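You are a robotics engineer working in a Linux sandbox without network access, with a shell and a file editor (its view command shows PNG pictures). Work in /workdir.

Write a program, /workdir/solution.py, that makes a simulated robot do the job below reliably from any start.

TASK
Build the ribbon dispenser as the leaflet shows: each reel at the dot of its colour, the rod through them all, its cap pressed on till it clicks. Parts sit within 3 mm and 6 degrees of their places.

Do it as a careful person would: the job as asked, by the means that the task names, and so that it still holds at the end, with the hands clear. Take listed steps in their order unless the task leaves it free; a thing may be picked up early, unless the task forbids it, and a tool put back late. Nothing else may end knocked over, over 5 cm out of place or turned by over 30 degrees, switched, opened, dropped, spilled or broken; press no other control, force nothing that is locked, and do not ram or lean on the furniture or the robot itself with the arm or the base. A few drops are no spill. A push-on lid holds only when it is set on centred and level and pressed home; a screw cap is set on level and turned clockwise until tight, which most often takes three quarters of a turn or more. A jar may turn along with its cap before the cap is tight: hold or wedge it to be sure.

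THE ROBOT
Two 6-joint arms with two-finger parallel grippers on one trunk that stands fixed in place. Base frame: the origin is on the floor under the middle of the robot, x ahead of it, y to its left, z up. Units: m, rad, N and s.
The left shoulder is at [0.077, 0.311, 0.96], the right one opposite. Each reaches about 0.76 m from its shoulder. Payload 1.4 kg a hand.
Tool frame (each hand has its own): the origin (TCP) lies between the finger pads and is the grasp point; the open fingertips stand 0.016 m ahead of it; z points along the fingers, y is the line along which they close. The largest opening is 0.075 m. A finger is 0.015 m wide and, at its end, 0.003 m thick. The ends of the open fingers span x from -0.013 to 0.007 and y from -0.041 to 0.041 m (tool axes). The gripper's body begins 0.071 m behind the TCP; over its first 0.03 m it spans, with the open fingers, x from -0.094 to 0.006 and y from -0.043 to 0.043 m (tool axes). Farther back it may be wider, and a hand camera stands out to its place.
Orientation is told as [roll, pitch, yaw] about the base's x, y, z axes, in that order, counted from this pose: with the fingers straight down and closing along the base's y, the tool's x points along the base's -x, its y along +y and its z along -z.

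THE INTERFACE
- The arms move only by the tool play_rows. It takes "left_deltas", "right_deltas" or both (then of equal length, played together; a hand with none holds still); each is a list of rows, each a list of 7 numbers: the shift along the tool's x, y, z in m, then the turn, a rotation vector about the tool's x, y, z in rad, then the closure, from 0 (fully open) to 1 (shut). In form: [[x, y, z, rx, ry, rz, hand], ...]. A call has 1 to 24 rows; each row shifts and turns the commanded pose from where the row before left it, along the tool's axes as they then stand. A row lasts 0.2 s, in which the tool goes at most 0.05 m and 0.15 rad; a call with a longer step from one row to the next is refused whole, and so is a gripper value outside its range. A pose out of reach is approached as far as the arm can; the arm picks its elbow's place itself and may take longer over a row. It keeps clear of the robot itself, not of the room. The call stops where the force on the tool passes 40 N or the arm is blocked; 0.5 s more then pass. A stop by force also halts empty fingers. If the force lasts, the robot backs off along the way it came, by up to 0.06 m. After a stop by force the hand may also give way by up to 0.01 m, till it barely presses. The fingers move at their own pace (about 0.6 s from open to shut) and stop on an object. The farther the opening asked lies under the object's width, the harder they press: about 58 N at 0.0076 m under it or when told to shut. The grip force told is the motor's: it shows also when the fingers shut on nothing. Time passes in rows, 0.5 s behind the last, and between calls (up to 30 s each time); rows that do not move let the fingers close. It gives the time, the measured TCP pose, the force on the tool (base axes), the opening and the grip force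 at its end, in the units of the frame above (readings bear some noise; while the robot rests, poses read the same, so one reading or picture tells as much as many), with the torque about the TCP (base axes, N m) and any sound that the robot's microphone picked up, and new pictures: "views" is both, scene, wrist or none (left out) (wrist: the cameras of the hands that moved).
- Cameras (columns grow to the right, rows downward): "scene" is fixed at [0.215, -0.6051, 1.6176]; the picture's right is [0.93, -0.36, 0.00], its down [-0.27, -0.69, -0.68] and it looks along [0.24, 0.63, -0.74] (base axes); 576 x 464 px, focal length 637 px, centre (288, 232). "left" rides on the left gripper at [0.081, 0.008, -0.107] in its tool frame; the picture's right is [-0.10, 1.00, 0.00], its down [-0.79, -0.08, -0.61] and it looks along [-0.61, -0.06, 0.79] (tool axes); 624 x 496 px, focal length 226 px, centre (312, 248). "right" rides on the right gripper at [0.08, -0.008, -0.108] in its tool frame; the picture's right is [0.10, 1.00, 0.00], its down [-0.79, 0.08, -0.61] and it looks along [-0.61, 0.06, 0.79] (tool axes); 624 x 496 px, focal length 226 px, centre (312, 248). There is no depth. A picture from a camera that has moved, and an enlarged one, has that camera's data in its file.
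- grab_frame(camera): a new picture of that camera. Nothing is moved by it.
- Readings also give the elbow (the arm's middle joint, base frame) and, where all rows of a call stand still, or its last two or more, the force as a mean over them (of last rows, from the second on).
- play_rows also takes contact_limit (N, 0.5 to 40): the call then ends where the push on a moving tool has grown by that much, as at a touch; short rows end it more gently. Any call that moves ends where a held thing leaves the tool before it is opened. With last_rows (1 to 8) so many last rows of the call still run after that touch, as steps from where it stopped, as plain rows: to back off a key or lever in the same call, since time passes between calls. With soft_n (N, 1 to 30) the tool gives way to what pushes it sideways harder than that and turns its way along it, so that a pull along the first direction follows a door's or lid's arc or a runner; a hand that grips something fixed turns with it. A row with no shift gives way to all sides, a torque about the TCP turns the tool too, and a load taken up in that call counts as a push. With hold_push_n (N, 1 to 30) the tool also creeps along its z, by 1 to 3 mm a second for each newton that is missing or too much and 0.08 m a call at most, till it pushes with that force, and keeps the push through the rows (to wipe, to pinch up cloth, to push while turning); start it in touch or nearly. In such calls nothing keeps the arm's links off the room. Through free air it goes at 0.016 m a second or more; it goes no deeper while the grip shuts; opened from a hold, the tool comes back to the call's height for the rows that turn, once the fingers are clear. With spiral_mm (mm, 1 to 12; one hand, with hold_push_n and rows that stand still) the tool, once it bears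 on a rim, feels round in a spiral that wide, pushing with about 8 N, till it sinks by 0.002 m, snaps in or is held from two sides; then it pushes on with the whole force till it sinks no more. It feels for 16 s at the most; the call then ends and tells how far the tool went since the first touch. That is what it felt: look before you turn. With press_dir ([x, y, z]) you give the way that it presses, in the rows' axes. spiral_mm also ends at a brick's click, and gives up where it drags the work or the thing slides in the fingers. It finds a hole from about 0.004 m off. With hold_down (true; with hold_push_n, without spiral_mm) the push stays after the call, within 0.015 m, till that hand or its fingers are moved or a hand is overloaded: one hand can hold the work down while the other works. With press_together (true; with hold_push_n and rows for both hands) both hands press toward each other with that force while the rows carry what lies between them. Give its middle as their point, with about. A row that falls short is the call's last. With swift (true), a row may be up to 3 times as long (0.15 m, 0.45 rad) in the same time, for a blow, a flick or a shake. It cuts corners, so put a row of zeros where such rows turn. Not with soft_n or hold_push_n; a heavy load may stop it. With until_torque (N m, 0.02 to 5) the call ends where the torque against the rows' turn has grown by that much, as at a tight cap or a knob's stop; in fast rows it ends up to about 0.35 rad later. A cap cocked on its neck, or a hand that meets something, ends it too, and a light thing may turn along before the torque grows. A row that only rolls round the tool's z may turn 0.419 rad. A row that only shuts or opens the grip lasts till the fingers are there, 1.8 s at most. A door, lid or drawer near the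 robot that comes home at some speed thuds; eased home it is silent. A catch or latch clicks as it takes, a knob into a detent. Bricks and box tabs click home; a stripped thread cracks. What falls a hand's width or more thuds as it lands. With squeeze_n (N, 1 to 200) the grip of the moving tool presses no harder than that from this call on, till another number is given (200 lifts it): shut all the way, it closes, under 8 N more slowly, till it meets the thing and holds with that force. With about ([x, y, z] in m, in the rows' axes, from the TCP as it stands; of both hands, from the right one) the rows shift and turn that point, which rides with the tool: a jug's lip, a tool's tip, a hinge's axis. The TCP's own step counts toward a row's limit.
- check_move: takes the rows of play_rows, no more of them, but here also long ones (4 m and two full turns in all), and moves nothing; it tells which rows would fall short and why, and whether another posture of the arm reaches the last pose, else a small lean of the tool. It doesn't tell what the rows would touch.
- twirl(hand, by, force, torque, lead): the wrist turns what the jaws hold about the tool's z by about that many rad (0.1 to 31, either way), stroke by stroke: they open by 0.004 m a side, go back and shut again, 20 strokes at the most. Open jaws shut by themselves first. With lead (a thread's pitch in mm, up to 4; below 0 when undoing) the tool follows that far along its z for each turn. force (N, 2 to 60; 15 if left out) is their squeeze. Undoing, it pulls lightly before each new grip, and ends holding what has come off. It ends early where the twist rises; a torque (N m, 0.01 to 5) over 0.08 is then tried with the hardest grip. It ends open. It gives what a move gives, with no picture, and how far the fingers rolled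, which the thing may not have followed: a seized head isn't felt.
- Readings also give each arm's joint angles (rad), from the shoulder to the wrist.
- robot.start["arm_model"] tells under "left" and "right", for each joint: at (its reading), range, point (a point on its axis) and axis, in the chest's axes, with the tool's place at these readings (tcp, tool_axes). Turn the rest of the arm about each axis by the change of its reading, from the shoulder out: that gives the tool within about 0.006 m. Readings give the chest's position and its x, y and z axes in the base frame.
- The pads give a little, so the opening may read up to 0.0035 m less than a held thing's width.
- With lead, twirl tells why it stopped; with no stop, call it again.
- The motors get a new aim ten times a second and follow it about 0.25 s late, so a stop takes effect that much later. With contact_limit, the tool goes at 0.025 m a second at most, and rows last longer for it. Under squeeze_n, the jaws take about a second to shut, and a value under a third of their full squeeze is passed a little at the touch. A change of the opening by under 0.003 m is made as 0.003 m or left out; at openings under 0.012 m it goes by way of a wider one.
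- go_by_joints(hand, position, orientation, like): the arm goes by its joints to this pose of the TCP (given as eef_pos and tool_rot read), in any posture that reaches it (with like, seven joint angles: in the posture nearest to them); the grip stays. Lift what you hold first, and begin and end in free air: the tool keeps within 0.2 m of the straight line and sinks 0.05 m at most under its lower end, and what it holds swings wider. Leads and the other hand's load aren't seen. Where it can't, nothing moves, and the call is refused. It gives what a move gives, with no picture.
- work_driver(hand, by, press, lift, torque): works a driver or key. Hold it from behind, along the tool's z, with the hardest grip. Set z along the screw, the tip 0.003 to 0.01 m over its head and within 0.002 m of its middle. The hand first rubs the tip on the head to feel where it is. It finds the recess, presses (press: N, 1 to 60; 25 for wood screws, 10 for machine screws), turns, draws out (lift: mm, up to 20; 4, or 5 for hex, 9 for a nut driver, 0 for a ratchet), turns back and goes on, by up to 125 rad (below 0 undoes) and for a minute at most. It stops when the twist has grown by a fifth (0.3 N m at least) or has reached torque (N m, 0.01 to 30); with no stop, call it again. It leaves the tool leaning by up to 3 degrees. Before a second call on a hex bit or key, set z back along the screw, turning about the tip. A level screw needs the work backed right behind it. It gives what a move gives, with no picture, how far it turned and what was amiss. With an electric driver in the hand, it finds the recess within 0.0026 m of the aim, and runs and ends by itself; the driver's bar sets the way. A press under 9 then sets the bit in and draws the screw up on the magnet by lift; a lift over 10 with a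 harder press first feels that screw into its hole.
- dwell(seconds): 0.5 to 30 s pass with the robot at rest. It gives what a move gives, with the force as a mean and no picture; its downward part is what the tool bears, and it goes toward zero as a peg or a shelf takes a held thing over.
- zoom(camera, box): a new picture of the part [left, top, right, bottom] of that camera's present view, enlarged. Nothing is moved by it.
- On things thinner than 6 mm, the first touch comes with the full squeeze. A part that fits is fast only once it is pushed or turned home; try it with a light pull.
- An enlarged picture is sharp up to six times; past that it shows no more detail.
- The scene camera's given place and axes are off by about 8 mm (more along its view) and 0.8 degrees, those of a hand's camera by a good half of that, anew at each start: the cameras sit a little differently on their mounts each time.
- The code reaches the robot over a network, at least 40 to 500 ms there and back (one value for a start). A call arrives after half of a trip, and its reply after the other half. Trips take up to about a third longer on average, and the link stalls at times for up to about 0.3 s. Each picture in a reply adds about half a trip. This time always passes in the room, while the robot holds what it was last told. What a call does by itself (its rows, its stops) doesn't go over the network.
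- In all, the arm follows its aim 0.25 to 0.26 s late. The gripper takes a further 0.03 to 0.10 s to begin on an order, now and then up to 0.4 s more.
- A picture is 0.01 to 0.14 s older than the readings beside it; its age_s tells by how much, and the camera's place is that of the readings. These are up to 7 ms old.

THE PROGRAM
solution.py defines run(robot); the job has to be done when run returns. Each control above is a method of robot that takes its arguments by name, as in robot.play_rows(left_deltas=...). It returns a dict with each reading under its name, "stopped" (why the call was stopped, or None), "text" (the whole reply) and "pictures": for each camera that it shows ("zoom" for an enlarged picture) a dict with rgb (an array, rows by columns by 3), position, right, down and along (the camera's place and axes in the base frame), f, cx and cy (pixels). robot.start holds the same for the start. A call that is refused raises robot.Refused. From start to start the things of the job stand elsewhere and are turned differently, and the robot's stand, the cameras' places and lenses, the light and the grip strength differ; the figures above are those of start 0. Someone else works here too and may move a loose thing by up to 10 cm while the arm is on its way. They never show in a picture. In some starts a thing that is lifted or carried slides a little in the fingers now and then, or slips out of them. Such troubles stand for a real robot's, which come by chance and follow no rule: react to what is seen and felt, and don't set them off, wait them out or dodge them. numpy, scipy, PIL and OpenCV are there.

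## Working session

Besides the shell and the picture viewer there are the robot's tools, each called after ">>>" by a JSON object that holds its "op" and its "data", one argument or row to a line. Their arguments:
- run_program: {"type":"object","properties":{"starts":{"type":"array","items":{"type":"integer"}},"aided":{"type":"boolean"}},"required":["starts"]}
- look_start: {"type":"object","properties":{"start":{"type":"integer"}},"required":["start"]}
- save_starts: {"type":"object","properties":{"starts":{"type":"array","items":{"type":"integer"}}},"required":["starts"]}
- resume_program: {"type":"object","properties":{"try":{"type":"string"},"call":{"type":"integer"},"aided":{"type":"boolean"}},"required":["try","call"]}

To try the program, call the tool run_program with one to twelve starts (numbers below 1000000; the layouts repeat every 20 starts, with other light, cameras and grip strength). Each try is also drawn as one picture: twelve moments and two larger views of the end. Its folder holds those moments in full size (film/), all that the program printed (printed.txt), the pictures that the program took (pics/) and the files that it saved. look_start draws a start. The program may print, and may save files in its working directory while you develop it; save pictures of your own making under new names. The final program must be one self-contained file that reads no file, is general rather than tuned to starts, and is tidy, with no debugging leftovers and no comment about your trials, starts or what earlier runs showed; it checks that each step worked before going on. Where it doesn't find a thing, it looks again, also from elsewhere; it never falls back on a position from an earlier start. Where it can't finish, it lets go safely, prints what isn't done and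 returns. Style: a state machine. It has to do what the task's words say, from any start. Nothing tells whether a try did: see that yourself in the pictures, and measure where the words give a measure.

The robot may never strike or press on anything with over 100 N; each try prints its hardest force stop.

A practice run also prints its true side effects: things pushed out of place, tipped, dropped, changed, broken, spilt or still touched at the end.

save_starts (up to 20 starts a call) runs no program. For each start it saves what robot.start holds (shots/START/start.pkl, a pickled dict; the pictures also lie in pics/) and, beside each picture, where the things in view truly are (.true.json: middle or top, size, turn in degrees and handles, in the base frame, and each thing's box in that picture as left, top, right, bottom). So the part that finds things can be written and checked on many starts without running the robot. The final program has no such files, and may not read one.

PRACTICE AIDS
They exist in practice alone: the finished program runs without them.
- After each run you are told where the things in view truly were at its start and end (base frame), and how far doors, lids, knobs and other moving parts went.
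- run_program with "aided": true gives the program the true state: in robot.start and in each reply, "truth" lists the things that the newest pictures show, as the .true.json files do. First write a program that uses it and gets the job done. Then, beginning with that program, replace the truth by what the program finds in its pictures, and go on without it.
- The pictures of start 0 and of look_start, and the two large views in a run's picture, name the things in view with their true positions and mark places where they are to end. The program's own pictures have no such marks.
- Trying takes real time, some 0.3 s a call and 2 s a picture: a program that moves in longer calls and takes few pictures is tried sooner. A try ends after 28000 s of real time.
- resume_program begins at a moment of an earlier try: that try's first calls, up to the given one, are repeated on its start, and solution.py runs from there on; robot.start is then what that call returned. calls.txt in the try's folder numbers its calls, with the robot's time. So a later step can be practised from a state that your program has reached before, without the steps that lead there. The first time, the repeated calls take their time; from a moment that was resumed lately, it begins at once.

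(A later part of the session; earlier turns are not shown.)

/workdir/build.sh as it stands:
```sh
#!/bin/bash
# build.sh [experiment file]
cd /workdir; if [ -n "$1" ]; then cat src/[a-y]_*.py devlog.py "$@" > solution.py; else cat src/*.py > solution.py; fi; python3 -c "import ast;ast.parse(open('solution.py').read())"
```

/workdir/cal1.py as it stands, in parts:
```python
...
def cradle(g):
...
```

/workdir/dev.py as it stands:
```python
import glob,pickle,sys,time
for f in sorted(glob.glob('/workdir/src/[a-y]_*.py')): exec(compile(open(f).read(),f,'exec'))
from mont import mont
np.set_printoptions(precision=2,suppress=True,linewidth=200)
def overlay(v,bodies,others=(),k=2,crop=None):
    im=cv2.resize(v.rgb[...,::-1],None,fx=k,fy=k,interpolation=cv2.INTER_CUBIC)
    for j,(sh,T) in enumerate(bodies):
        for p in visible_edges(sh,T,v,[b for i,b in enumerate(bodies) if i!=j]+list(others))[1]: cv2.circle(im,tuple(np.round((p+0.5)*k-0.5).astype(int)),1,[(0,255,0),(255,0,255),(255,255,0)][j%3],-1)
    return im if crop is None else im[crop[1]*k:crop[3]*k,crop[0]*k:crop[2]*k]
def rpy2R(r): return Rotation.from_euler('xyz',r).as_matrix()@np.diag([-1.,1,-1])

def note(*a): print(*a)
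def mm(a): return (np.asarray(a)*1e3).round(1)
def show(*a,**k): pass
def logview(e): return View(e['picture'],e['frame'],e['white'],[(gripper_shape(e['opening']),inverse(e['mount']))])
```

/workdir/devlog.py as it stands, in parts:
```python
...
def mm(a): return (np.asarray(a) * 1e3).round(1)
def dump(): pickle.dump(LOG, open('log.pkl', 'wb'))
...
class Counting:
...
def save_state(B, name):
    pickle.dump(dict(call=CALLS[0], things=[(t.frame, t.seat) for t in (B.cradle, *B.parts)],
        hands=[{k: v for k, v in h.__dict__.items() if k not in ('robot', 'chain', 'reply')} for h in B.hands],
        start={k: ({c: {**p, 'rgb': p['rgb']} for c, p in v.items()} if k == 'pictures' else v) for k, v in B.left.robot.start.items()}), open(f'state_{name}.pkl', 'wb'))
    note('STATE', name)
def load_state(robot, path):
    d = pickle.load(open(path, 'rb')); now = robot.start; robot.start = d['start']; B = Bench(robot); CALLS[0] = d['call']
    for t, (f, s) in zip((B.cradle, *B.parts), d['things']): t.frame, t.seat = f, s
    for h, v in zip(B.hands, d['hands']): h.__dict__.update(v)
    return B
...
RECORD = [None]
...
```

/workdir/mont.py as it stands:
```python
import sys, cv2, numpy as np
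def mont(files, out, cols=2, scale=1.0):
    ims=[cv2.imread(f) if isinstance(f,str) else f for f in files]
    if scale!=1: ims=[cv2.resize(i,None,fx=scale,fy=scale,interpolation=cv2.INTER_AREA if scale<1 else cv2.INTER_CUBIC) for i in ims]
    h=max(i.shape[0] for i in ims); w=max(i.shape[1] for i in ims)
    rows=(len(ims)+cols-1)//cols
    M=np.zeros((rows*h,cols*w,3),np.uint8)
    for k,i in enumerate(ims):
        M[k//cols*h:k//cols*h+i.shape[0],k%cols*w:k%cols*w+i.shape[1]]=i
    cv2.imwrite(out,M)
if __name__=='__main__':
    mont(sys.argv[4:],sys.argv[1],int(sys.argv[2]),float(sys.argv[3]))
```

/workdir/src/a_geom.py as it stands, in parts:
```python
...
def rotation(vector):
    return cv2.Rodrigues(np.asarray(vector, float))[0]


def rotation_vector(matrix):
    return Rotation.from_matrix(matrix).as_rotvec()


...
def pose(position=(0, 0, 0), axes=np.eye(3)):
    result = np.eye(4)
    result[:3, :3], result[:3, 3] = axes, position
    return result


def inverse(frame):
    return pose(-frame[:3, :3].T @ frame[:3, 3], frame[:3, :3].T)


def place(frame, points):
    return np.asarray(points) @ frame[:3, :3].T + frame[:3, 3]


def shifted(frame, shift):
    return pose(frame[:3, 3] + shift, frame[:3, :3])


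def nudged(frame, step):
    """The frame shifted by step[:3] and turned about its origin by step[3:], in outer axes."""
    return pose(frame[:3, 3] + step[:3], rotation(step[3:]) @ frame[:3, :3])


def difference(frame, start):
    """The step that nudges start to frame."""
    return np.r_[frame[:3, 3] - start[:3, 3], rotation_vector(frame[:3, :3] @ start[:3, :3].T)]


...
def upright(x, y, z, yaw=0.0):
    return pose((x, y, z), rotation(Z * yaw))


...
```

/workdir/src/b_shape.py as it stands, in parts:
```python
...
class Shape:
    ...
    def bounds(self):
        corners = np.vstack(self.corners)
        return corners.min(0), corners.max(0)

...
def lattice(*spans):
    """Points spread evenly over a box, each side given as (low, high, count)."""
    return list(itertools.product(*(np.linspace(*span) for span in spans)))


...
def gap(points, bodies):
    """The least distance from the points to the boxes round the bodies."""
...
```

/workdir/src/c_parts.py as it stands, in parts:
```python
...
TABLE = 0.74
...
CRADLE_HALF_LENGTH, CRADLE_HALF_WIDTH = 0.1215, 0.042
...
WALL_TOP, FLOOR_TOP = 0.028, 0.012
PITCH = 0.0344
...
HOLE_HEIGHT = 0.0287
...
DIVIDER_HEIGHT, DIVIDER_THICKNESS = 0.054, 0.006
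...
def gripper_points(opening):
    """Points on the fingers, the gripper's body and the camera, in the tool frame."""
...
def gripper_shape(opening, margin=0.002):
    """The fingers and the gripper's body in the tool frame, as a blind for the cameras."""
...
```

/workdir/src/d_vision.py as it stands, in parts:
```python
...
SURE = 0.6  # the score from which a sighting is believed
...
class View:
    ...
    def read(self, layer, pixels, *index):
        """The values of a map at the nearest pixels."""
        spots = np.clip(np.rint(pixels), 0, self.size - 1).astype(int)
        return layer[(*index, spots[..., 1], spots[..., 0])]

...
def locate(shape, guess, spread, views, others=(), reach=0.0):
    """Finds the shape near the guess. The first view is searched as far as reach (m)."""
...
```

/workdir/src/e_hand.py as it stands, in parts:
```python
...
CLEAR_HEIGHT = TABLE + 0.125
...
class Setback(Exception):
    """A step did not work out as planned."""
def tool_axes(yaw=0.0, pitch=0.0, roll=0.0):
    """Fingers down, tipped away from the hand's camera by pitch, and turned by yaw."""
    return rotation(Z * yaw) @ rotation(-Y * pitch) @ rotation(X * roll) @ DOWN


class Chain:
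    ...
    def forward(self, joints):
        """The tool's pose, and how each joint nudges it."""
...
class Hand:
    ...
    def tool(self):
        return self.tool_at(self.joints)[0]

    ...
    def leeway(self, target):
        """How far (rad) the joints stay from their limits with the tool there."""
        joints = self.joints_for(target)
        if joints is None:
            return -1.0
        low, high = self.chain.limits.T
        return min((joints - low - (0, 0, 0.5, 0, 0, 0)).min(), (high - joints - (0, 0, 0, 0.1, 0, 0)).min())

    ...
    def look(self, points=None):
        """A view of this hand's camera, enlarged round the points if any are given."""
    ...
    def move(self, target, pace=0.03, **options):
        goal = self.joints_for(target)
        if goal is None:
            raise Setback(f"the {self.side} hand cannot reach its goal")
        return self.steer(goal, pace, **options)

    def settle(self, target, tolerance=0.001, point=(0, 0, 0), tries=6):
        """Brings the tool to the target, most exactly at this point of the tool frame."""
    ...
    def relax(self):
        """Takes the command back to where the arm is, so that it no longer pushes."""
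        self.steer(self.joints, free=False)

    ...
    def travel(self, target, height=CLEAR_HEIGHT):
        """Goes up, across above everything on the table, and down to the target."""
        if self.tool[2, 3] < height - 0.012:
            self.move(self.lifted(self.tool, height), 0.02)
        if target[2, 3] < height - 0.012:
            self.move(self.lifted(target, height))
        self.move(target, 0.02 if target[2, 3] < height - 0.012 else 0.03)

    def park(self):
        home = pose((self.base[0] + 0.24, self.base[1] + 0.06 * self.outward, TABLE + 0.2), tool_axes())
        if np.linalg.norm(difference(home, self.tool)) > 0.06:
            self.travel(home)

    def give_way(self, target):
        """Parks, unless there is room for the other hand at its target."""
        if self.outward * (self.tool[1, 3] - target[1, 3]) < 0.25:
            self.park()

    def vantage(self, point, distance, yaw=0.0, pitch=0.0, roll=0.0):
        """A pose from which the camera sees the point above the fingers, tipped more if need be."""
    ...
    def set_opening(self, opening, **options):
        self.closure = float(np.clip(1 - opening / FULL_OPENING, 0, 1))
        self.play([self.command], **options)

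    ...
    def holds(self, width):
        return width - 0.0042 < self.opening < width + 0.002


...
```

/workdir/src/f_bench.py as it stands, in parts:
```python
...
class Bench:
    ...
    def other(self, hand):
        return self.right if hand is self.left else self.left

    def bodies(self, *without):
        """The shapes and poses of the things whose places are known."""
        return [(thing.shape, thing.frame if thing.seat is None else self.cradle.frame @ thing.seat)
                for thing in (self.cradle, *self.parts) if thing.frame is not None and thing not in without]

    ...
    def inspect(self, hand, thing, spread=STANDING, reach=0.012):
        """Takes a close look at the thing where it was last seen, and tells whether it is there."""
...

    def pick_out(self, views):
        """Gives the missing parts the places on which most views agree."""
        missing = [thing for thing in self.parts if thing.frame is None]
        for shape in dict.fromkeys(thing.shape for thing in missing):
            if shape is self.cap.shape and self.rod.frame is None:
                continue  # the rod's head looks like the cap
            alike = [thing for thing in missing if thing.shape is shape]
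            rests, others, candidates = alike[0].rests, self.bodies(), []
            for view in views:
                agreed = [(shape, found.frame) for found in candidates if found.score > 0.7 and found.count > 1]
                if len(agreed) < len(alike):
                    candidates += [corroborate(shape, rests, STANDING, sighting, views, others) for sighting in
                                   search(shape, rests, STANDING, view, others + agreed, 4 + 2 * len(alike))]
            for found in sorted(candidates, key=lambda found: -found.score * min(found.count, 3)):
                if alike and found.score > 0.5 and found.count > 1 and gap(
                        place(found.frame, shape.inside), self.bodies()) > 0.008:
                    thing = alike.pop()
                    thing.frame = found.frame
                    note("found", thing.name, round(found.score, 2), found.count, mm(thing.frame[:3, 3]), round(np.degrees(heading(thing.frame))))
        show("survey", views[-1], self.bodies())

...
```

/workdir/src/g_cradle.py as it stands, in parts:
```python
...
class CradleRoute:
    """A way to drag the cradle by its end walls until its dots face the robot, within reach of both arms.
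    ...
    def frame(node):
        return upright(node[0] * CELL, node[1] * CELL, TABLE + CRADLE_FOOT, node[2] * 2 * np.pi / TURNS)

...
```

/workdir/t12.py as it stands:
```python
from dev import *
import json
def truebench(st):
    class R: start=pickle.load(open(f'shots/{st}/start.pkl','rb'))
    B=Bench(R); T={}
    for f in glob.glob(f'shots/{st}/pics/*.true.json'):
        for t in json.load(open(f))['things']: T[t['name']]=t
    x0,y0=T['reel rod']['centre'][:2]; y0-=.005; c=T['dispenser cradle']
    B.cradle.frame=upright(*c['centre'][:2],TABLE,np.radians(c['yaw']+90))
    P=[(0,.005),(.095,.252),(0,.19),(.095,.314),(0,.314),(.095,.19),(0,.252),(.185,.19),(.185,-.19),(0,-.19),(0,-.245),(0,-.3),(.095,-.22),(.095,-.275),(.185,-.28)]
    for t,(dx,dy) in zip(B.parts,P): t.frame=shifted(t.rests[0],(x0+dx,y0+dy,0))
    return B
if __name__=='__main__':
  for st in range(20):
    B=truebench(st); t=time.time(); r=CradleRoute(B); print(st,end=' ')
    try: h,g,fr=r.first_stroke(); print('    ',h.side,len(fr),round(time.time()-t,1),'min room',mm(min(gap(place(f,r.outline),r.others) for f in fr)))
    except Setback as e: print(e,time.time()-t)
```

>>> {"op": "run_program", "data": {
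  "starts": [3,18]
}}

```text
start 3: the program ran to its end; ended at 249 s after 130 calls; force stops 0; side effects: none; picture: runs/011_start3/film.png
truly, at the start (base frame, m): dispenser cradle middle [0.531, 0.042, 0.755], turned 55.0 degrees; end board middle [0.54, 0.24, 0.773], turned -90.0 degrees; end board middle [0.54, -0.14, 0.773], turned -90.0 degrees; divider middle [0.355, -0.14, 0.767], turned -90.0 degrees; divider middle [0.355, -0.195, 0.767], turned -90.0 degrees; divider middle [0.355, -0.25, 0.767], turned -90.0 degrees; divider middle [0.45, -0.17, 0.767], turned -90.0 degrees; divider middle [0.45, -0.225, 0.767], turned -90.0 degrees; red satin reel middle [0.45, 0.302, 0.765], turned 180.0 degrees; orange satin reel middle [0.355, 0.24, 0.765], turned 180.0 degrees; yellow satin reel middle [0.45, 0.364, 0.765], turned 180.0 degrees; green satin reel middle [0.355, 0.364, 0.765], turned 180.0 degrees; blue satin reel middle [0.45, 0.24, 0.765], turned 180.0 degrees; purple satin reel middle [0.355, 0.302, 0.765], turned 180.0 degrees; reel rod middle [0.355, 0.055, 0.756], turned -90.0 degrees; rod cap middle [0.54, -0.23, 0.749], turned 90.0 degrees
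truly, at the end (base frame, m): dispenser cradle middle [0.435, 0.024, 0.755], turned -91.0 degrees; end board middle [0.54, 0.24, 0.773], turned -90.0 degrees; end board middle [0.54, -0.14, 0.773], turned -90.0 degrees; divider middle [0.355, -0.14, 0.767], turned -90.0 degrees; divider middle [0.355, -0.195, 0.767], turned -90.0 degrees; divider middle [0.355, -0.25, 0.767], turned -90.0 degrees; divider middle [0.45, -0.17, 0.767], turned -90.0 degrees; divider middle [0.45, -0.225, 0.767], turned -90.0 degrees; red satin reel middle [0.45, 0.302, 0.765], turned 180.0 degrees; orange satin reel middle [0.355, 0.24, 0.765], turned 180.0 degrees; yellow satin reel middle [0.45, 0.364, 0.765], turned 180.0 degrees; green satin reel middle [0.355, 0.364, 0.765], turned 180.0 degrees; blue satin reel middle [0.45, 0.24, 0.765], turned 180.0 degrees; purple satin reel middle [0.355, 0.302, 0.765], turned 180.0 degrees; reel rod middle [0.355, 0.055, 0.756], turned -90.0 degrees; rod cap middle [0.54, -0.23, 0.749], turned 90.0 degrees
2 [-2.6  3.6 -0.4 -0.1  7.2 -5.4] [130]

start 18: the program ran to its end; ended at 204 s after 114 calls; force stops 0; side effects: none; picture: runs/011_start18/film.png
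truly, at the start (base frame, m): dispenser cradle middle [0.41, 0.098, 0.755], turned 171.0 degrees; end board middle [0.44, 0.19, 0.773], turned -90.0 degrees; end board middle [0.44, -0.19, 0.773], turned -90.0 degrees; divider middle [0.255, -0.19, 0.767], turned -90.0 degrees; divider middle [0.255, -0.245, 0.767], turned -90.0 degrees; divider middle [0.255, -0.3, 0.767], turned -90.0 degrees; divider middle [0.35, -0.22, 0.767], turned -90.0 degrees; divider middle [0.35, -0.275, 0.767], turned -90.0 degrees; red satin reel middle [0.35, 0.252, 0.765], turned -180.0 degrees; orange satin reel middle [0.255, 0.19, 0.765], turned -180.0 degrees; yellow satin reel middle [0.35, 0.314, 0.765], turned -180.0 degrees; green satin reel middle [0.255, 0.314, 0.765], turned -180.0 degrees; blue satin reel middle [0.35, 0.19, 0.765], turned -180.0 degrees; purple satin reel middle [0.255, 0.252, 0.765], turned -180.0 degrees; reel rod middle [0.255, 0.005, 0.756], turned -90.0 degrees; rod cap middle [0.44, -0.28, 0.749], turned 90.0 degrees
truly, at the end (base frame, m): dispenser cradle middle [0.362, 0.012, 0.755], turned -86.0 degrees; end board middle [0.44, 0.19, 0.773], turned -90.0 degrees; end board middle [0.44, -0.19, 0.773], turned -90.0 degrees; divider middle [0.255, -0.19, 0.767], turned -90.0 degrees; divider middle [0.255, -0.245, 0.767], turned -90.0 degrees; divider middle [0.255, -0.3, 0.767], turned -90.0 degrees; divider middle [0.35, -0.22, 0.767], turned -90.0 degrees; divider middle [0.35, -0.275, 0.767], turned -90.0 degrees; red satin reel middle [0.35, 0.252, 0.765], turned -180.0 degrees; orange satin reel middle [0.255, 0.19, 0.765], turned -180.0 degrees; yellow satin reel middle [0.35, 0.314, 0.765], turned -180.0 degrees; green satin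 reel middle [0.255, 0.314, 0.765], turned -180.0 degrees; blue satin reel middle [0.35, 0.19, 0.765], turned -180.0 degrees; purple satin reel middle [0.255, 0.252, 0.765], turned -180.0 degrees; reel rod middle [0.255, 0.005, 0.756], turned -90.0 degrees; rod cap middle [0.44, -0.28, 0.749], turned 90.0 degrees
2 [-0.4  0.   2.7 -9.4  4.5  8.7] [114]
```

```bash
cd /workdir; grep -v "found\|right 0\|left 0" runs/011_start3/notes.txt | cut -c1-200 | awk '!/drag/ || NR%4==0'
```

```text
[6] fingers 0.63 [ -4.3   1.1  -1.3   1.1  11.4 -20.3]
[9] fingers 0.66 [-4.1 -3.1 -2.4 12.4 28.3 40. ]
[12] fingers 0.99 [ -3.6  -2.4   2.   -1.2   0.4 -13. ]
[21] 7 [ 29.4  -2.8  -1.   -3.   36.2  19.4 -12.7  -7.2  -1.2  -7.2   0.9   9.1   0.   -4.6  -2.8] [ 6.9 10.1 16.1 12.5  3.9  7.4  2.7  3.1  3.8  0.3  0.7  0.3  2.9  2.7  4.4]
[26] fingers 0.99 [-2.1  3.3  1.9 -2.2  9.9 14. ]
[39] 7 [-17.4   2.5  -2.9  26.7   7.2 -17.4 -17.3  -7.1  -0.6  -1.3  -2.8   3.   -5.   -7.2   8.1] [ 8.2  9.7 12.6 10.   4.   8.6  2.5  3.8  3.5  0.2  0.7  0.3  2.9  2.5  4.5]
[64] cradle off [  94.9   23.6    0.     0.     0.  2545. ]
[64] route 1123 [((51, 4, 19), -1), ((np.int64(48), np.int64(2), np.int64(6)), -1)] (np.int64(42), np.int64(2), np.int64(0)) 34
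[69] inspect cradle 0.87 637 [-0.7 -1.4  0.4 -3.6 -1.5 -1.1]
[78] drag [-2.3  0.2  1.3  1.7  2.1  3.6] 0.0118 [ 3.  -3.2 -2.1]
[82] drag [-3.5 -0.   0.7  7.5  8.5 -3.9] 0.0118 [-0.3 -0.6 -2. ]
[86] drag [-1.1  3.   0.6  7.2  6.4  0.6] 0.0118 [ 1.5 -1.5 -2.6]
[90] drag [ 0.2  0.6 -0.2  1.8  0.2 -0.1] 0.0118 [-3.6  1.5 -2. ]
[94] drag [-2.8  2.2  1.6  5.7 11.  -0.7] 0.0118 [-0.8  2.4 -2.1]
[101] inspect cradle 0.82 754 [ 5.   0.5  0.2 -2.5  5.7  3.6]
[101] cradle off [ 62.1   2.6   0.2  -0.1   6.4 788.2]
[101] route 20 [((48, 2, 6), -1)] (np.int64(42), np.int64(2), np.int64(0)) 14
[105] inspect cradle 0.86 824 [-0.1  2.7 -2.4  0.5  3.1  1.4]
[114] drag [-2.3  0.7  0.7  4.9  3.3  0.6] 0.0118 [-4.3  1.7 -1.8]
[118] drag [ 5.5 -0.1  1.1 -4.4 -9.6  7.3] 0.0118 [ 9.9 -2.4 -3.5]
[122] drag [-1.3  1.3  1.9  5.1  6.1  2.4] 0.0118 [ 5.5 -1.1 -4.1]
[129] inspect cradle 0.85 870 [-0.2  1.9 -0.4 -0.1  7.2 -2.8]
[129] cradle off [-2.6  3.6 -0.4 -0.1  7.2 -5.4]
[130] STATE turned
```

View /workdir/runs/011_start3/film.png

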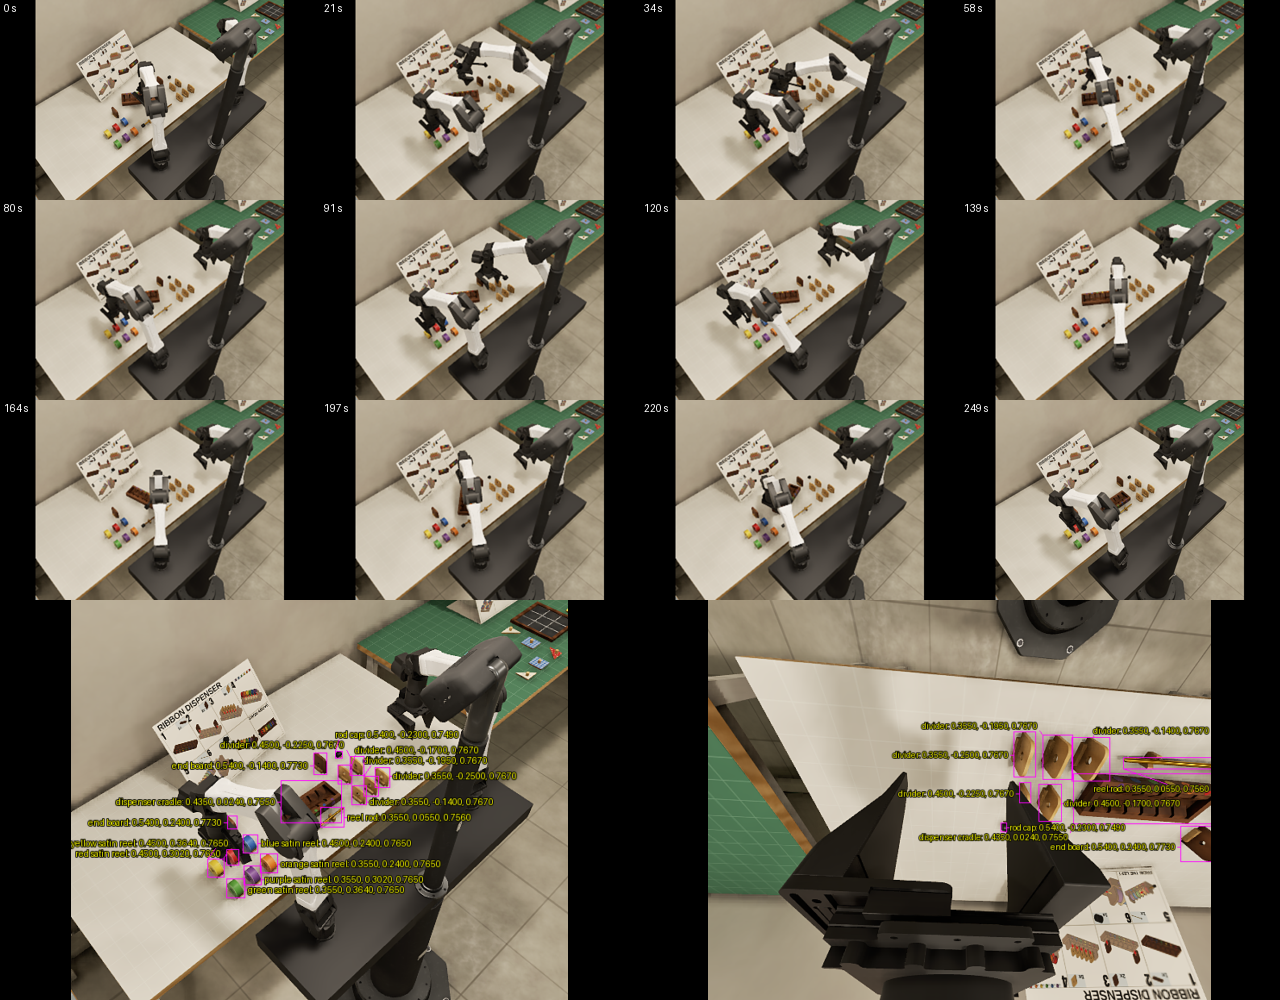

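```bash
cd /workdir
cat > t15.py <<'EOF'
from t12 import *
for st in (0,3,11,18):
    B=truebench(st); r=CradleRoute(B); B.cradle.frame=r.frame(r.goal); print(st,r.goal)
    def need(h,P,top):
        for p in np.arange(0,1.2,.05):
            g=pose((0,0,top-.018),tool_axes(0,p))@pose((0,0,-.016))
            if min(h.leeway(P@g),h.leeway(shifted(P@g,.03*Z)))>.03: return round(p,2)
    for h in B.hands:
        print(h.side,'pick',[need(h,t.frame,t.shape.bounds[1][2]) for t in B.boards+B.dividers],'slots',[need(h,B.cradle.frame@pose((0,y,.0407)),.0253) for y in (-.1047,-.0688,-.0344,0,.0344,.0688,.1047)])
EOF
python3 t15.py
```

```text
0 (54, 2, 0)
left pick [np.float64(0.45), None, np.float64(0.6), np.float64(0.95), None, np.float64(1.1), None] slots [np.float64(0.7), np.float64(0.55), np.float64(0.45), np.float64(0.35), np.float64(0.3), np.float64(0.25), np.float64(0.2)]
right pick [None, np.float64(0.55), np.float64(0.0), np.float64(0.0), np.float64(0.0), np.float64(0.15), np.float64(0.1)] slots [np.float64(0.25), np.float64(0.3), np.float64(0.4), np.float64(0.5), np.float64(0.6), np.float64(0.7), np.float64(0.85)]
3 (44, 2, 0)
left pick [np.float64(0.05), np.float64(0.9), np.float64(0.25), np.float64(0.65), None, np.float64(0.75), np.float64(1.15)] slots [np.float64(0.35), np.float64(0.2), np.float64(0.1), np.float64(0.0), np.float64(0.0), np.float64(0.0), np.float64(0.0)]
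right pick [None, np.float64(0.15), np.float64(0.0), np.float64(0.0), np.float64(0.0), np.float64(0.0), np.float64(0.0)] slots [np.float64(0.0), np.float64(0.0), np.float64(0.0), np.float64(0.1), np.float64(0.2), np.float64(0.35), np.float64(0.5)]
11 (39, 2, 0)
left pick [np.float64(0.0), np.float64(0.75), np.float64(0.1), np.float64(0.5), None, np.float64(0.6), np.float64(1.05)] slots [np.float64(0.15), np.float64(0.0), np.float64(0.0), np.float64(0.0), np.float64(0.0), np.float64(0.0), np.float64(0.0)]
right pick [None, np.float64(0.0), np.float64(0.0), np.float64(0.0), np.float64(0.0), np.float64(0.0), np.float64(0.0)] slots [np.float64(0.0), np.float64(0.0), np.float64(0.0), np.float64(0.0), np.float64(0.0), np.float64(0.15), np.float64(0.35)]
18 (36, 0, 0)
left pick [np.float64(0.0), np.float64(0.9), np.float64(0.3), None, None, np.float64(0.9), None] slots [np.float64(0.1), np.float64(0.0), np.float64(0.0), np.float64(0.0), np.float64(0.0), np.float64(0.0), np.float64(0.0)]
right pick [np.float64(0.9), np.float64(0.0), np.float64(0.0), np.float64(0.0), np.float64(0.0), np.float64(0.0), np.float64(0.0)] slots [np.float64(0.0), np.float64(0.0), np.float64(0.0), np.float64(0.0), np.float64(0.0), np.float64(0.0), np.float64(0.1)]
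```

```bash
cd /workdir; cat > src/h_carry.py <<'EOF'


# ---------------------------------------------------------------- taking and carrying

IN_HAND = (0.003, 0.0005, 0.003, 0.01, 0.05, 0.01)  # the spread of a flat thing's pose between the fingers
ON_TABLE = (0.004, 0.004, 0.004, 0.008, 0.015, 0.03)  # the spread of the cradle's pose in a close view
HALF_TURN = upright(0, 0, 0, np.pi)


def fingertips_at(point, *angles):
    """The tool's pose with its fingertips at the point."""
    return pose(point, tool_axes(*angles)) @ pose((0, 0, -0.016))


def has_room(hand, tool, opening, bodies, margin=0.003):
    """Whether the arm reaches this pose and the way up from it, and the gripper touches nothing there."""
    points = place(tool, gripper_points(opening))
    return (min(hand.leeway(tool), hand.leeway(shifted(tool, 0.035 * Z))) > 0.03
            and points[:, 2].min() > TABLE + 0.002 and gap(points, bodies) > margin)


def plan_face_grip(bench, thing, seat, height, opening):
    """A hand, and its pose in the thing's frame, to carry a flat thing to its seat by its faces."""
    others, goal = bench.bodies(thing, bench.cradle), bench.cradle.frame @ seat
    hands = sorted(bench.hands, key=lambda hand: -hand.outward * thing.frame[1, 3])
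    for pitch, hand, turn in itertools.product(np.arange(0.1, 0.9, 0.05), hands, (np.eye(4), HALF_TURN)):
        grip = fingertips_at(Z * height, 0.0, pitch)
        if has_room(hand, thing.frame @ turn @ grip, opening, others) and has_room(hand, goal @ grip, 0.01, others):
            thing.frame = thing.frame @ turn
            return hand, grip
    raise Setback(f"no hand can take the {thing.name} to its place")


class Load:
    """A thing in a hand. Held is its pose in the tool frame."""

    def __init__(self, bench, hand, thing, width):
        self.bench, self.hand, self.thing, self.width = bench, hand, thing, width
        self.held = None

    @property
    def frame(self):
        return self.hand.tool @ self.held

    def tool_for(self, frame):
        return frame @ inverse(self.held)

    def take(self, grip, opening, squeeze=200):
        """Looks at the thing from just above it, grips it and lifts it off its holder."""
        bench, hand, thing = self.bench, self.hand, self.thing
        rise = Z * (place(thing.frame, thing.shape.bounds)[:, 2].max() + 0.028 - (thing.frame @ grip)[2, 3])
        bench.other(hand).give_way(thing.frame)
        hand.set_opening(opening)
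        hand.travel(shifted(thing.frame @ grip, rise))
        bench.confirm(hand, thing)
        hand.move(shifted(thing.frame @ grip, rise), 0.01)
        hand.settle(shifted(thing.frame @ grip, rise), 0.002, tries=3)
        hand.move(thing.frame @ grip, 0.008)
        hand.settle(thing.frame @ grip, 0.0015, tries=3)
        bench.confirm(hand, thing, reach=0.004)
        before = hand.tool
        if not hand.grip(self.width, squeeze):
            raise Setback(f"the {thing.name} is not between the fingers")
        offset = difference(inverse(before) @ thing.frame, inverse(grip))
        note("taken", mm(offset), mm(difference(hand.tool, before)), hand.opening)
        self.held = nudged(inverse(grip), offset * (1, 0, 1, 0, 0, 0))
        thing.frame = None
        hand.move(shifted(hand.tool, 0.015 * Z), 0.005)

    def carry(self, frame):
        self.bench.other(self.hand).give_way(frame)
        self.hand.travel(self.tool_for(frame), CLEAR_HEIGHT + self.hand.tool[2, 3] - self.frame[2, 3] - 0.015)
        self.check()

    def check(self):
        if not self.hand.holds(self.width):
            raise Setback(f"the {self.thing.name} has slipped out of the fingers")

    def sight(self):
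        """Measures, in one picture of the hand's own camera, where the cradle and the load are."""
        bench, hand, thing, cradle = self.bench, self.hand, self.thing, self.bench.cradle
        below = place(inverse(cradle.frame), self.frame[:3, 3])[1]
        span = np.clip((below - 0.06, below + 0.06), -CRADLE_HALF_LENGTH, CRADLE_HALF_LENGTH)
        view = hand.look(np.r_[place(cradle.frame, lattice((-0.045, 0.045, 2), (*span, 2), (0, 0.03, 2))),
                               place(self.frame, np.vstack(thing.shape.corners))])
        others = bench.bodies(cradle)
        ground = locate(cradle.shape, cradle.frame, ON_TABLE, [view], [*others, (thing.shape, self.frame)], 0.008)
        note("sight cradle", round(ground.score, 2), ground.count, mm(difference(ground.frame, cradle.frame)))
        if ground.score > SURE:
            cradle.frame = ground.frame
        load = locate(thing.shape, self.frame, IN_HAND, [view], bench.bodies(), 0.005)
        note("sight load", round(load.score, 2), load.count, mm(difference(load.frame, self.frame)), mm(np.sqrt(np.diag(np.linalg.inv(load.weight)))))
        if load.score > SURE:
            self.held = inverse(hand.tool) @ load.frame
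        show("sight", view, [(cradle.shape, ground.frame), (thing.shape, load.frame)], others)
        return min(ground.score, load.score) > SURE
EOF
python3 - <<'EOF'
s=open('/workdir/src/f_bench.py').read()
s=s.replace('''    def pick_out(''','''    def confirm(self, hand, thing, reach=0.012):
        """Makes sure that the thing is where it was last seen."""
        if not self.inspect(hand, thing, reach=reach):
            raise Setback(f"the {thing.name} is not where it was")

    def pick_out(''')
open('/workdir/src/f_bench.py','w').write(s)
EOF
cat > e8.py <<'EOF'
def run(robot):
    robot=Counting(robot); B=load_state(robot,'/workdir/runs/011_start3/state_turned.pkl'); L,R=B.hands
    RECORD[0]='x'
    t=min(B.dividers,key=lambda t:t.frame[0,3]-t.frame[1,3]); seat=pose((0,-PITCH,FLOOR_TOP+HOLE_HEIGHT))
    h,g=plan_face_grip(B,t,seat,DIVIDER_HEIGHT-HOLE_HEIGHT-0.018,0.026); note(h.side,mm(g[:3,3]),g[:3,2])
    load=Load(B,h,t,DIVIDER_THICKNESS); load.take(g,0.026)
    load.carry(shifted(B.cradle.frame@seat,0.03*Z)); load.sight()
    hover=lambda:shifted(B.cradle.frame@seat,0.022*Z)
    h.move(load.tool_for(hover()),0.006); h.settle(load.tool_for(hover()),point=place(load.held,(0,0,-HOLE_HEIGHT))); load.sight()
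    v=L.vantage(place(B.cradle.frame,(0,-PITCH,0.03)),0.25,-1.3,0.6); L.travel(v)
    pts=place(B.cradle.frame,lattice((-.045,.045,2),(-PITCH-.03,-PITCH+.06,2),(0,.09,2)))
    w=L.look(pts); c=locate(B.cradle.shape,B.cradle.frame,ON_TABLE,[w],[(t.shape,load.frame)],0.012)
    w.frame=B.cradle.frame@inverse(c.frame)@w.frame
    fing=[(gripper_shape(h.opening),h.tool)]
    p=locate(t.shape,load.frame,IN_HAND,[w],B.bodies()+fing,0.005); note('observer',c.score,p.score,mm(difference(p.frame,load.frame)))
    show('obs',w,[(B.cradle.shape,B.cradle.frame),(t.shape,p.frame)],fing)
    pickle.dump(load.held,open('held.pkl','wb')); save_state(B,'hover'); dump()
EOF
./build.sh e8.py; tail -2 runs/011_start3/calls.txt | cut -c1-200
```

```text
129 244.5 s zoom
130 248.9 s play_rows
```

>>> {"op": "resume_program", "data": {
  "try": "011_start3",
  "call": 130
}}

```text
start 3: the program ran to its end; ended at 279 s after 19 calls; force stops 0; side effects: ribbon dispenser wall0 is still touched; picture: runs/012_start3/film.png
truly, at the start (base frame, m): dispenser cradle middle [0.531, 0.042, 0.755], turned 55.0 degrees; end board middle [0.54, 0.24, 0.773], turned -90.0 degrees; end board middle [0.54, -0.14, 0.773], turned -90.0 degrees; divider middle [0.355, -0.14, 0.767], turned -90.0 degrees; divider middle [0.355, -0.195, 0.767], turned -90.0 degrees; divider middle [0.355, -0.25, 0.767], turned -90.0 degrees; divider middle [0.45, -0.17, 0.767], turned -90.0 degrees; divider middle [0.45, -0.225, 0.767], turned -90.0 degrees; red satin reel middle [0.45, 0.302, 0.765], turned 180.0 degrees; orange satin reel middle [0.355, 0.24, 0.765], turned 180.0 degrees; yellow satin reel middle [0.45, 0.364, 0.765], turned 180.0 degrees; green satin reel middle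 [0.355, 0.364, 0.765], turned 180.0 degrees; blue satin reel middle [0.45, 0.24, 0.765], turned 180.0 degrees; purple satin reel middle [0.355, 0.302, 0.765], turned 180.0 degrees; reel rod middle [0.355, 0.055, 0.756], turned -90.0 degrees; rod cap middle [0.54, -0.23, 0.749], turned 90.0 degrees
truly, at the end (base frame, m): dispenser cradle middle [0.435, 0.024, 0.755], turned -91.0 degrees; end board middle [0.54, 0.24, 0.773], turned -90.0 degrees; end board middle [0.54, -0.14, 0.773], turned -90.0 degrees; divider middle [0.435, -0.01, 0.804], turned -91.0 degrees; divider middle [0.355, -0.195, 0.767], turned -90.0 degrees; divider middle [0.355, -0.25, 0.767], turned -90.0 degrees; divider middle [0.45, -0.17, 0.767], turned -90.0 degrees; divider middle [0.45, -0.225, 0.767], turned -90.0 degrees; red satin reel middle [0.45, 0.302, 0.765], turned 180.0 degrees; orange satin reel middle [0.355, 0.24, 0.765], turned 180.0 degrees; yellow satin reel middle [0.45, 0.364, 0.765], turned 180.0 degrees; green satin reel middle [0.355, 0.364, 0.765], turned 180.0 degrees; blue satin reel middle [0.45, 0.24, 0.765], turned 180.0 degrees; purple satin reel middle [0.355, 0.302, 0.765], turned 180.0 degrees; reel rod middle [0.355, 0.055, 0.756], turned -90.0 degrees; rod cap middle [0.54, -0.23, 0.749], turned 90.0 degrees
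```

```bash
cd /workdir; cat runs/012_start3/notes.txt; python3 mont.py v/a.png 3 1.0 runs/012_start3/ov*.jpg; head -3 runs/012_start3/calls.txt; tail -1 runs/012_start3/calls.txt
```

```text
[130] right [-1.6  0.  23.2] [ 0.1  0.  -1. ]
[134] inspect divider 0.9 127 [ 1.1 -0.1 -3.7 -3.4 -2.3 -4.5]
[137] inspect divider 0.89 127 [-0.7  0.6  1.  -1.5  0.3 -0.4]
[138] taken [ 0.6  0.4 -2.2 -3.6 -4.1  1.2] [-0.8  0.1 -1.5  6.7 -0.5  0.4] 0.0055
[143] sight cradle 0.89 594 [ 0.9 -0.4  0.7  5.2  2.   5.1]
[143] sight load 0.89 63 [ 2.2 -0.1  1.2  3.3 21.1  4.7] [ 0.5  0.1  0.5  1.9 20.1  4.4]
[147] sight cradle 0.86 546 [-0.8  1.5  0.4 -0.4 -0.8  2.5]
[147] sight load 0.73 51 [ -1.5  -0.3   3.1   1.7 -21.6   1.2] [ 1.   0.2  1.8  2.6 22.3  7.1]
[148] REPLY play_rows t: 278.1 | left_eef_pos: [0.4102, 0.0582, 0.9136] | left_tool_rot: [-0.021, -0.593, -1.22] | left_wrist_force: [-2.6, 1.4, -0.4] | left_wrist_torque: [0.06, 0.05, 0.04] | left_grip_width: 0.0257 | left_finger_force: 0.1 | left_joint angles: [0.511, 0.335, 0.0, 1.744, 0.602, 1.18, -0.621] | left_elbow: [0.1529, 0.2479, 1.2089] | left hand out of reach, approached as far as the arm can: row 17 (row 17: the arm would 
[149] observer 0.8524590163934426 0.9368421052631579 [  1.2   0.   -2.  -10.    2.7   0.1]
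[149] STATE hover
1 2.6 s play_rows
2 4.4 s play_rows
3 8.0 s play_rows
149 278.4 s zoom
```

View /workdir/v/a.png

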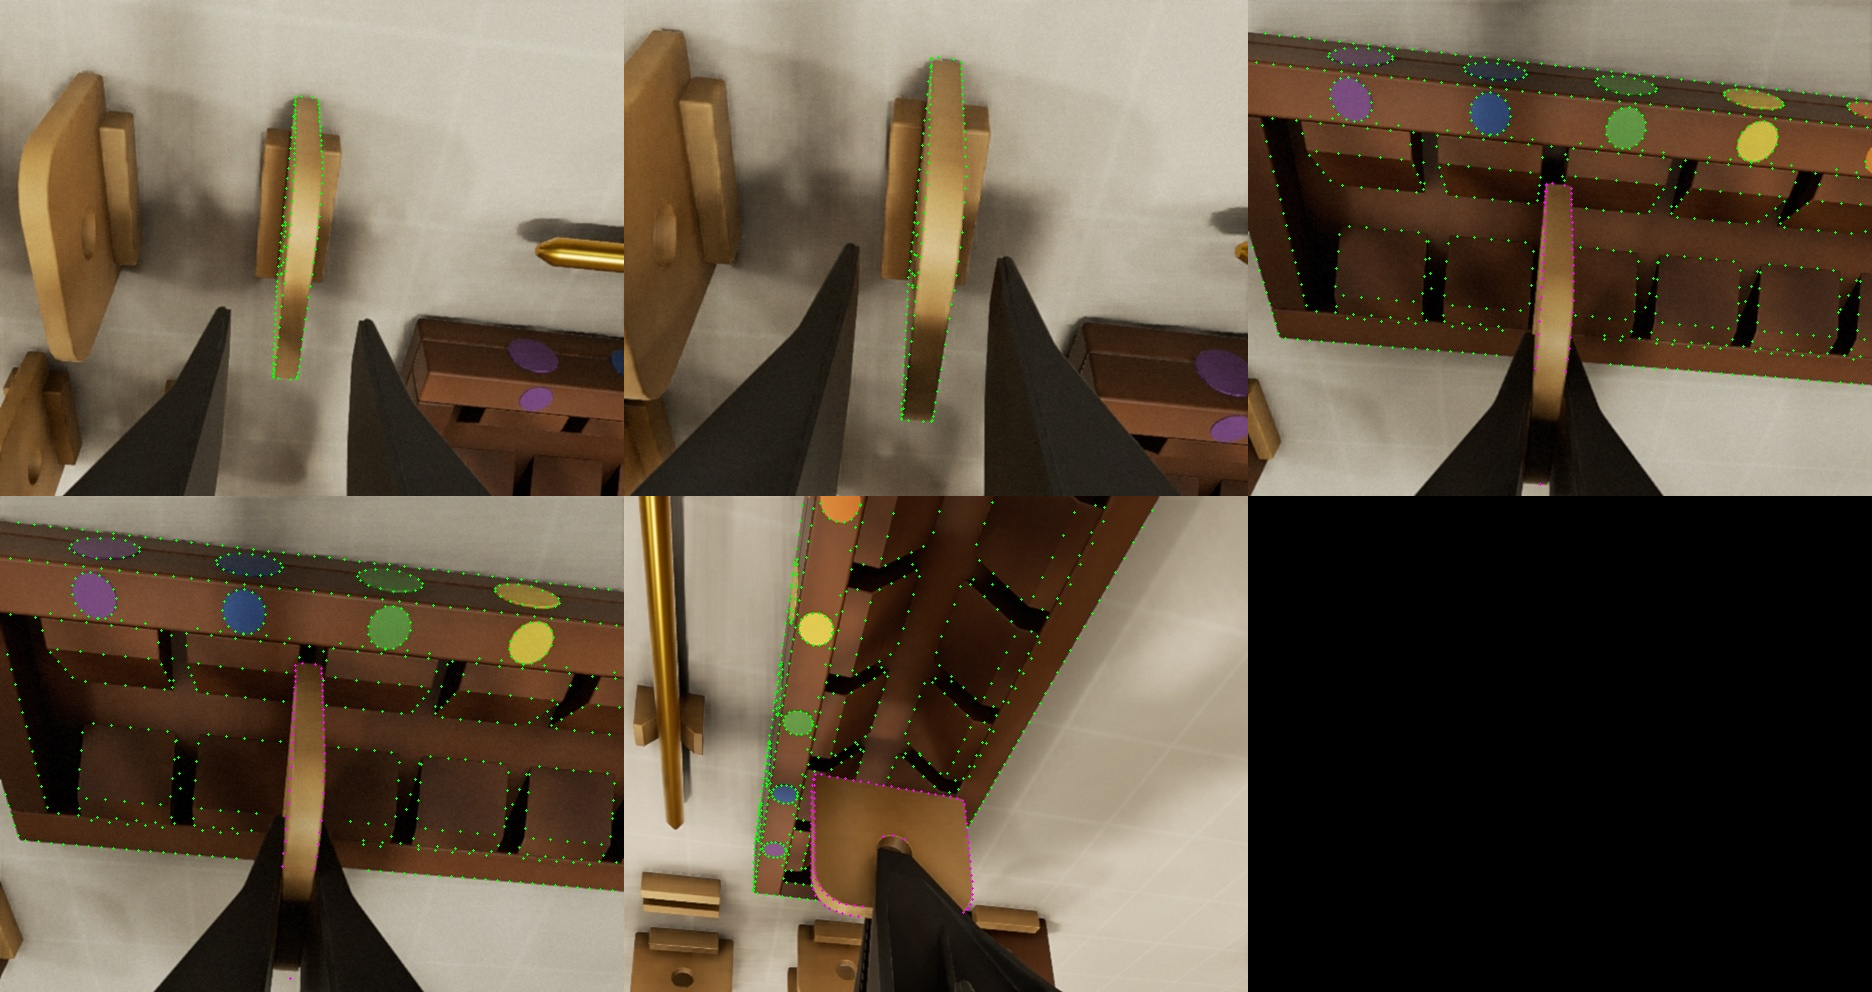

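```bash
cd /workdir; cat > e9.py <<'EOF'
def run(robot):
    robot=Counting(robot); B=load_state(robot,'/workdir/runs/012_start3/state_hover.pkl'); L,R=B.hands; h=R
    t=[t for t in B.dividers if t.frame is None][0]; load=Load(B,h,t,DIVIDER_THICKNESS)
    load.held=pickle.load(open('/workdir/runs/012_start3/held.pkl','rb')); load.held=inverse(h.tool)@nudged(load.frame,np.array([1.2e-3,0,-2e-3,0,0,0])); held0=load.held
    L.command=L.chain.forward(L.joints)[0]; L.park()
    y=-PITCH; sy=1; th=DIVIDER_THICKNESS
    v=np.array([-0.029,sy*th/2,-HOLE_HEIGHT])
    def at(x,dy,z,tilt,lean): return load.tool_for(B.cradle.frame@pose((-0.029+x,y+sy*th/2+dy,WALL_TOP+z),rotation(-Y*tilt)@rotation(-X*sy*lean))@pose(-v))
    def where():
        P=inverse(B.cradle.frame)@load.frame; return mm(place(P,v)-(-0.029,y+sy*th/2,WALL_TOP)), (mm(rotation_vector(P[:3,:3]))).round(), h.force
    for mode,dx,dy in [('S',0,0),('S',0,0),('S',2,0),('S',-2,0),('S',0,1.5),('S',0,-1.5),('T',0,0),('T',2,0),('T',-2,0),('T',0,2),('T',0,-2),('T',2,2),('T',-2,-2)]:
        dx*=1e-3; dy*=1e-3
        tilt,lean,x0,y0=(0,0,0,0) if mode=='S' else (0.09,0.24,0.003,-0.002*sy)
        h.move(at(x0+dx,y0+dy,0.006,tilt,lean),0.008); load.sight(); load.held=held0
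        h.settle(at(x0+dx,y0+dy,0.003,tilt,lean),0.0008,point=place(load.held,v)); note('==',mode,mm(dx),mm(dy),'hover',*where())
        h.move(at(x0+dx,y0+dy,-0.006,tilt,lean),0.002,free=False); note('   touch',*where())
        if mode=='T':
            h.move(at(dx-0.004,dy+0.005*sy,-0.008,tilt,lean),0.002,free=False); note('   push',*where())
            h.move(at(dx-0.004,dy+0.005*sy,-0.008,0,lean),0.005,free=False); note('   untilt',*where())
            h.move(at(dx-0.001,dy+0.003*sy,-0.010,0,0),0.008,free=False); note('   unlean',*where())
            h.move(at(0,0,-0.022,0,0),0.003,free=False)
        else:
            h.move(at(dx,dy,-0.014,0,0),0.003,free=False)
        note('   end',*where())
        h.relax(); h.move(shifted(h.tool,Z*(0.006-where()[0][2]/1e3)),0.005,free=False)
EOF
./build.sh e9.py
```

```text
(no output)
```

>>> {"op": "resume_program", "data": {
  "try": "012_start3",
  "call": 149
}}

```text
start 3: the program crashed; ended at 388 s after 75 calls; force stops 0; side effects: ribbon dispenser wall0 is still touched; picture: runs/013_start3/film.png
truly, at the start (base frame, m): dispenser cradle middle [0.531, 0.042, 0.755], turned 55.0 degrees; end board middle [0.54, 0.24, 0.773], turned -90.0 degrees; end board middle [0.54, -0.14, 0.773], turned -90.0 degrees; divider middle [0.355, -0.14, 0.767], turned -90.0 degrees; divider middle [0.355, -0.195, 0.767], turned -90.0 degrees; divider middle [0.355, -0.25, 0.767], turned -90.0 degrees; divider middle [0.45, -0.17, 0.767], turned -90.0 degrees; divider middle [0.45, -0.225, 0.767], turned -90.0 degrees; red satin reel middle [0.45, 0.302, 0.765], turned 180.0 degrees; orange satin reel middle [0.355, 0.24, 0.765], turned 180.0 degrees; yellow satin reel middle [0.45, 0.364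, 0.765], turned 180.0 degrees; green satin reel middle [0.355, 0.364, 0.765], turned 180.0 degrees; blue satin reel middle [0.45, 0.24, 0.765], turned 180.0 degrees; purple satin reel middle [0.355, 0.302, 0.765], turned 180.0 degrees; reel rod middle [0.355, 0.055, 0.756], turned -90.0 degrees; rod cap middle [0.54, -0.23, 0.749], turned 90.0 degrees
truly, at the end (base frame, m): dispenser cradle middle [0.435, 0.024, 0.755], turned -92.0 degrees; end board middle [0.54, 0.24, 0.773], turned -90.0 degrees; end board middle [0.54, -0.14, 0.773], turned -90.0 degrees; divider middle [0.431, -0.004, 0.794], turned -93.0 degrees; divider middle [0.355, -0.195, 0.767], turned -90.0 degrees; divider middle [0.355, -0.25, 0.767], turned -90.0 degrees; divider middle [0.45, -0.17, 0.767], turned -90.0 degrees; divider middle [0.45, -0.225, 0.767], turned -90.0 degrees; red satin reel middle [0.45, 0.302, 0.765], turned 180.0 degrees; orange satin reel middle [0.355, 0.24, 0.765], turned 180.0 degrees; yellow satin reel middle [0.45, 0.364, 0.765], turned 180.0 degrees; green satin reel middle [0.355, 0.364, 0.765], turned 180.0 degrees; blue satin reel middle [0.45, 0.24, 0.765], turned 180.0 degrees; purple satin reel middle [0.355, 0.302, 0.765], turned 180.0 degrees; reel rod middle [0.355, 0.055, 0.756], turned -90.0 degrees; rod cap middle [0.54, -0.23, 0.749], turned 90.0 degrees
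Traceback (most recent call last):
  File "solution.py", line 1292, in run
    h.move(at(dx-0.004,dy+0.005*sy,-0.008,0,lean),0.005,free=False); note('   untilt',*where())
    ~~~~~~^^^^^^^^^^^^^^^^^^^^^^^^^^^^^^^^^^^^^^^^^^^^^^^^^^^^^^^^^
  File "solution.py", line 818, in move
    raise Setback(f"the {self.side} hand cannot reach its goal")
<run_path>.Setback: the right hand cannot reach its goal
```

```bash
cd /workdir; cut -c1-150 runs/013_start3/notes.txt | sed 's/  */ /g'
```

```text
[152] sight cradle 0.88 590 [ 1. -1.6 -0.9 0.2 2.7 -3.4]
[152] sight load 0.8 51 [ -2.3 -0.2 4.3 2.4 -17.4 2.7] [ 0.9 0.2 1.8 2.4 22.3 7. ]
[158] == S 0.0 0.0 hover [4.5 3.7 6.5] [ 12. -11. -2.] [-5.1 -4.7 -0.3]
[159] touch [ 2.8 2.4 -0.5] [ 10. -11. 0.] [4. 2.9 5.8]
[160] end [ 2.4 2.7 -1.3] [ 12. -15. 0.] [-4.5 -3.3 6.2]
[164] sight cradle 0.88 551 [-0. -0.5 -0.1 -2. -1.5 -0.2]
[164] sight load 0.8 51 [ -1.9 -0.1 3.3 -0.2 -14.6 0.7] [ 0.9 0.2 1.8 2.5 21.5 7.1]
[170] == S 0.0 0.0 hover [3.1 0.7 6.8] [ 4. -9. -2.] [ 5.4 3.6 -0.1]
[171] touch [-1.1 1.3 -9. ] [3. 0. 2.] [ 0.1 -0.6 1.4]
[172] end [ 0.5 -0.2 -16.2] [ 3. -2. -2.] [0.8 1.2 4.5]
[176] sight cradle 0.89 532 [-0.1 -0.7 -0.1 -0.3 0.6 -1.3]
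[176] sight load 0.84 51 [ -2. -0.1 4.1 1.4 -15.5 2.1] [ 0.9 0.2 1.8 2.5 21.4 7.1]
[179] == S 2.0 0.0 hover [1.7 0.5 2.9] [-0. -1. 4.] [ 1.8 0.8 -0.5]
[180] touch [ 1. -0.1 -5.2] [2. 4. 4.] [-0.1 0.9 2.1]
[181] end [ 1.2 0.4 -15.6] [-0. 2. -1.] [1. 1.6 1.5]
[185] sight cradle 0.87 534 [-0.6 1.5 1.1 1.6 -2.3 2.5]
[185] sight load 0.84 51 [ -2. -0.1 3.9 2. -17.4 2.7] [ 0.9 0.2 1.8 2.4 21.9 7.1]
[190] == S -2.0 0.0 hover [-2.3 0.6 2.7] [3. 2. 2.] [-3.6 -2.4 -1.4]
[191] touch [-0.3 -0.2 -3.5] [-2. -5. 1.] [-1.7 -2. -0.1]
[192] end [ -0.7 1.1 -10.9] [ 3. -5. -2.] [ 0.1 -0.6 1.1]
[196] sight cradle 0.89 553 [-0.9 0.3 -0.8 -0.2 3.1 1.8]
[196] sight load 0.78 51 [ -1.9 -0.1 3.5 0.6 -16.2 1.1] [ 0.9 0.2 1.8 2.6 22. 7.2]
[202] == S 0.0 1.5 hover [2.6 2.5 4.1] [ 3. -8. -2.] [6.4 4.7 0.5]
[203] touch [ 1.1 3.2 -0.6] [ 4. -8. 2.] [5.4 2.4 6. ]
[204] end [ 1.5 2.8 -1.2] [ 8. -10. 0.] [ 1. -0.2 8. ]
[208] sight cradle 0.87 529 [ 1.5 -1.1 0.6 1.3 -0.8 -4.2]
[208] sight load 0.78 51 [ -1.9 -0. 3.7 0.5 -23.4 2.3] [ 0.9 0.2 1.8 2.5 20.8 7.1]
[213] == S 0.0 -1.5 hover [ 0.5 -1. 2.7] [-1. -5. 4.] [1.7 1.9 0.1]
[214] touch [-0.2 -1.9 -1.2] [ 1. -0. -0.] [2.1 2. 5.2]
[215] end [-0.3 -2. -1.7] [ 2. -3. 2.] [2.2 0.5 8.6]
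[219] sight cradle 0.86 574 [-1.9 0.3 0.2 -4.6 -0.2 4.4]
[219] sight load 0.82 51 [ -2.4 0.8 3.4 -1.6 -29.6 7.9] [ 1.1 0.4 1.7 2.2 19.3 10.4]
[222] == T 0.0 0.0 hover [ 2.4 -1.6 3.3] [-236. -88. -4.] [-2.7 -2.3 -1.1]
[223] touch [ 2.8 -1.8 -6.4] [-241. -88. -13.] [2.7 2.2 3.4]
[224] push [-0.2 0.3 -5.2] [-244. -97. -12.] [ 6. 3.6 -0.6]
```

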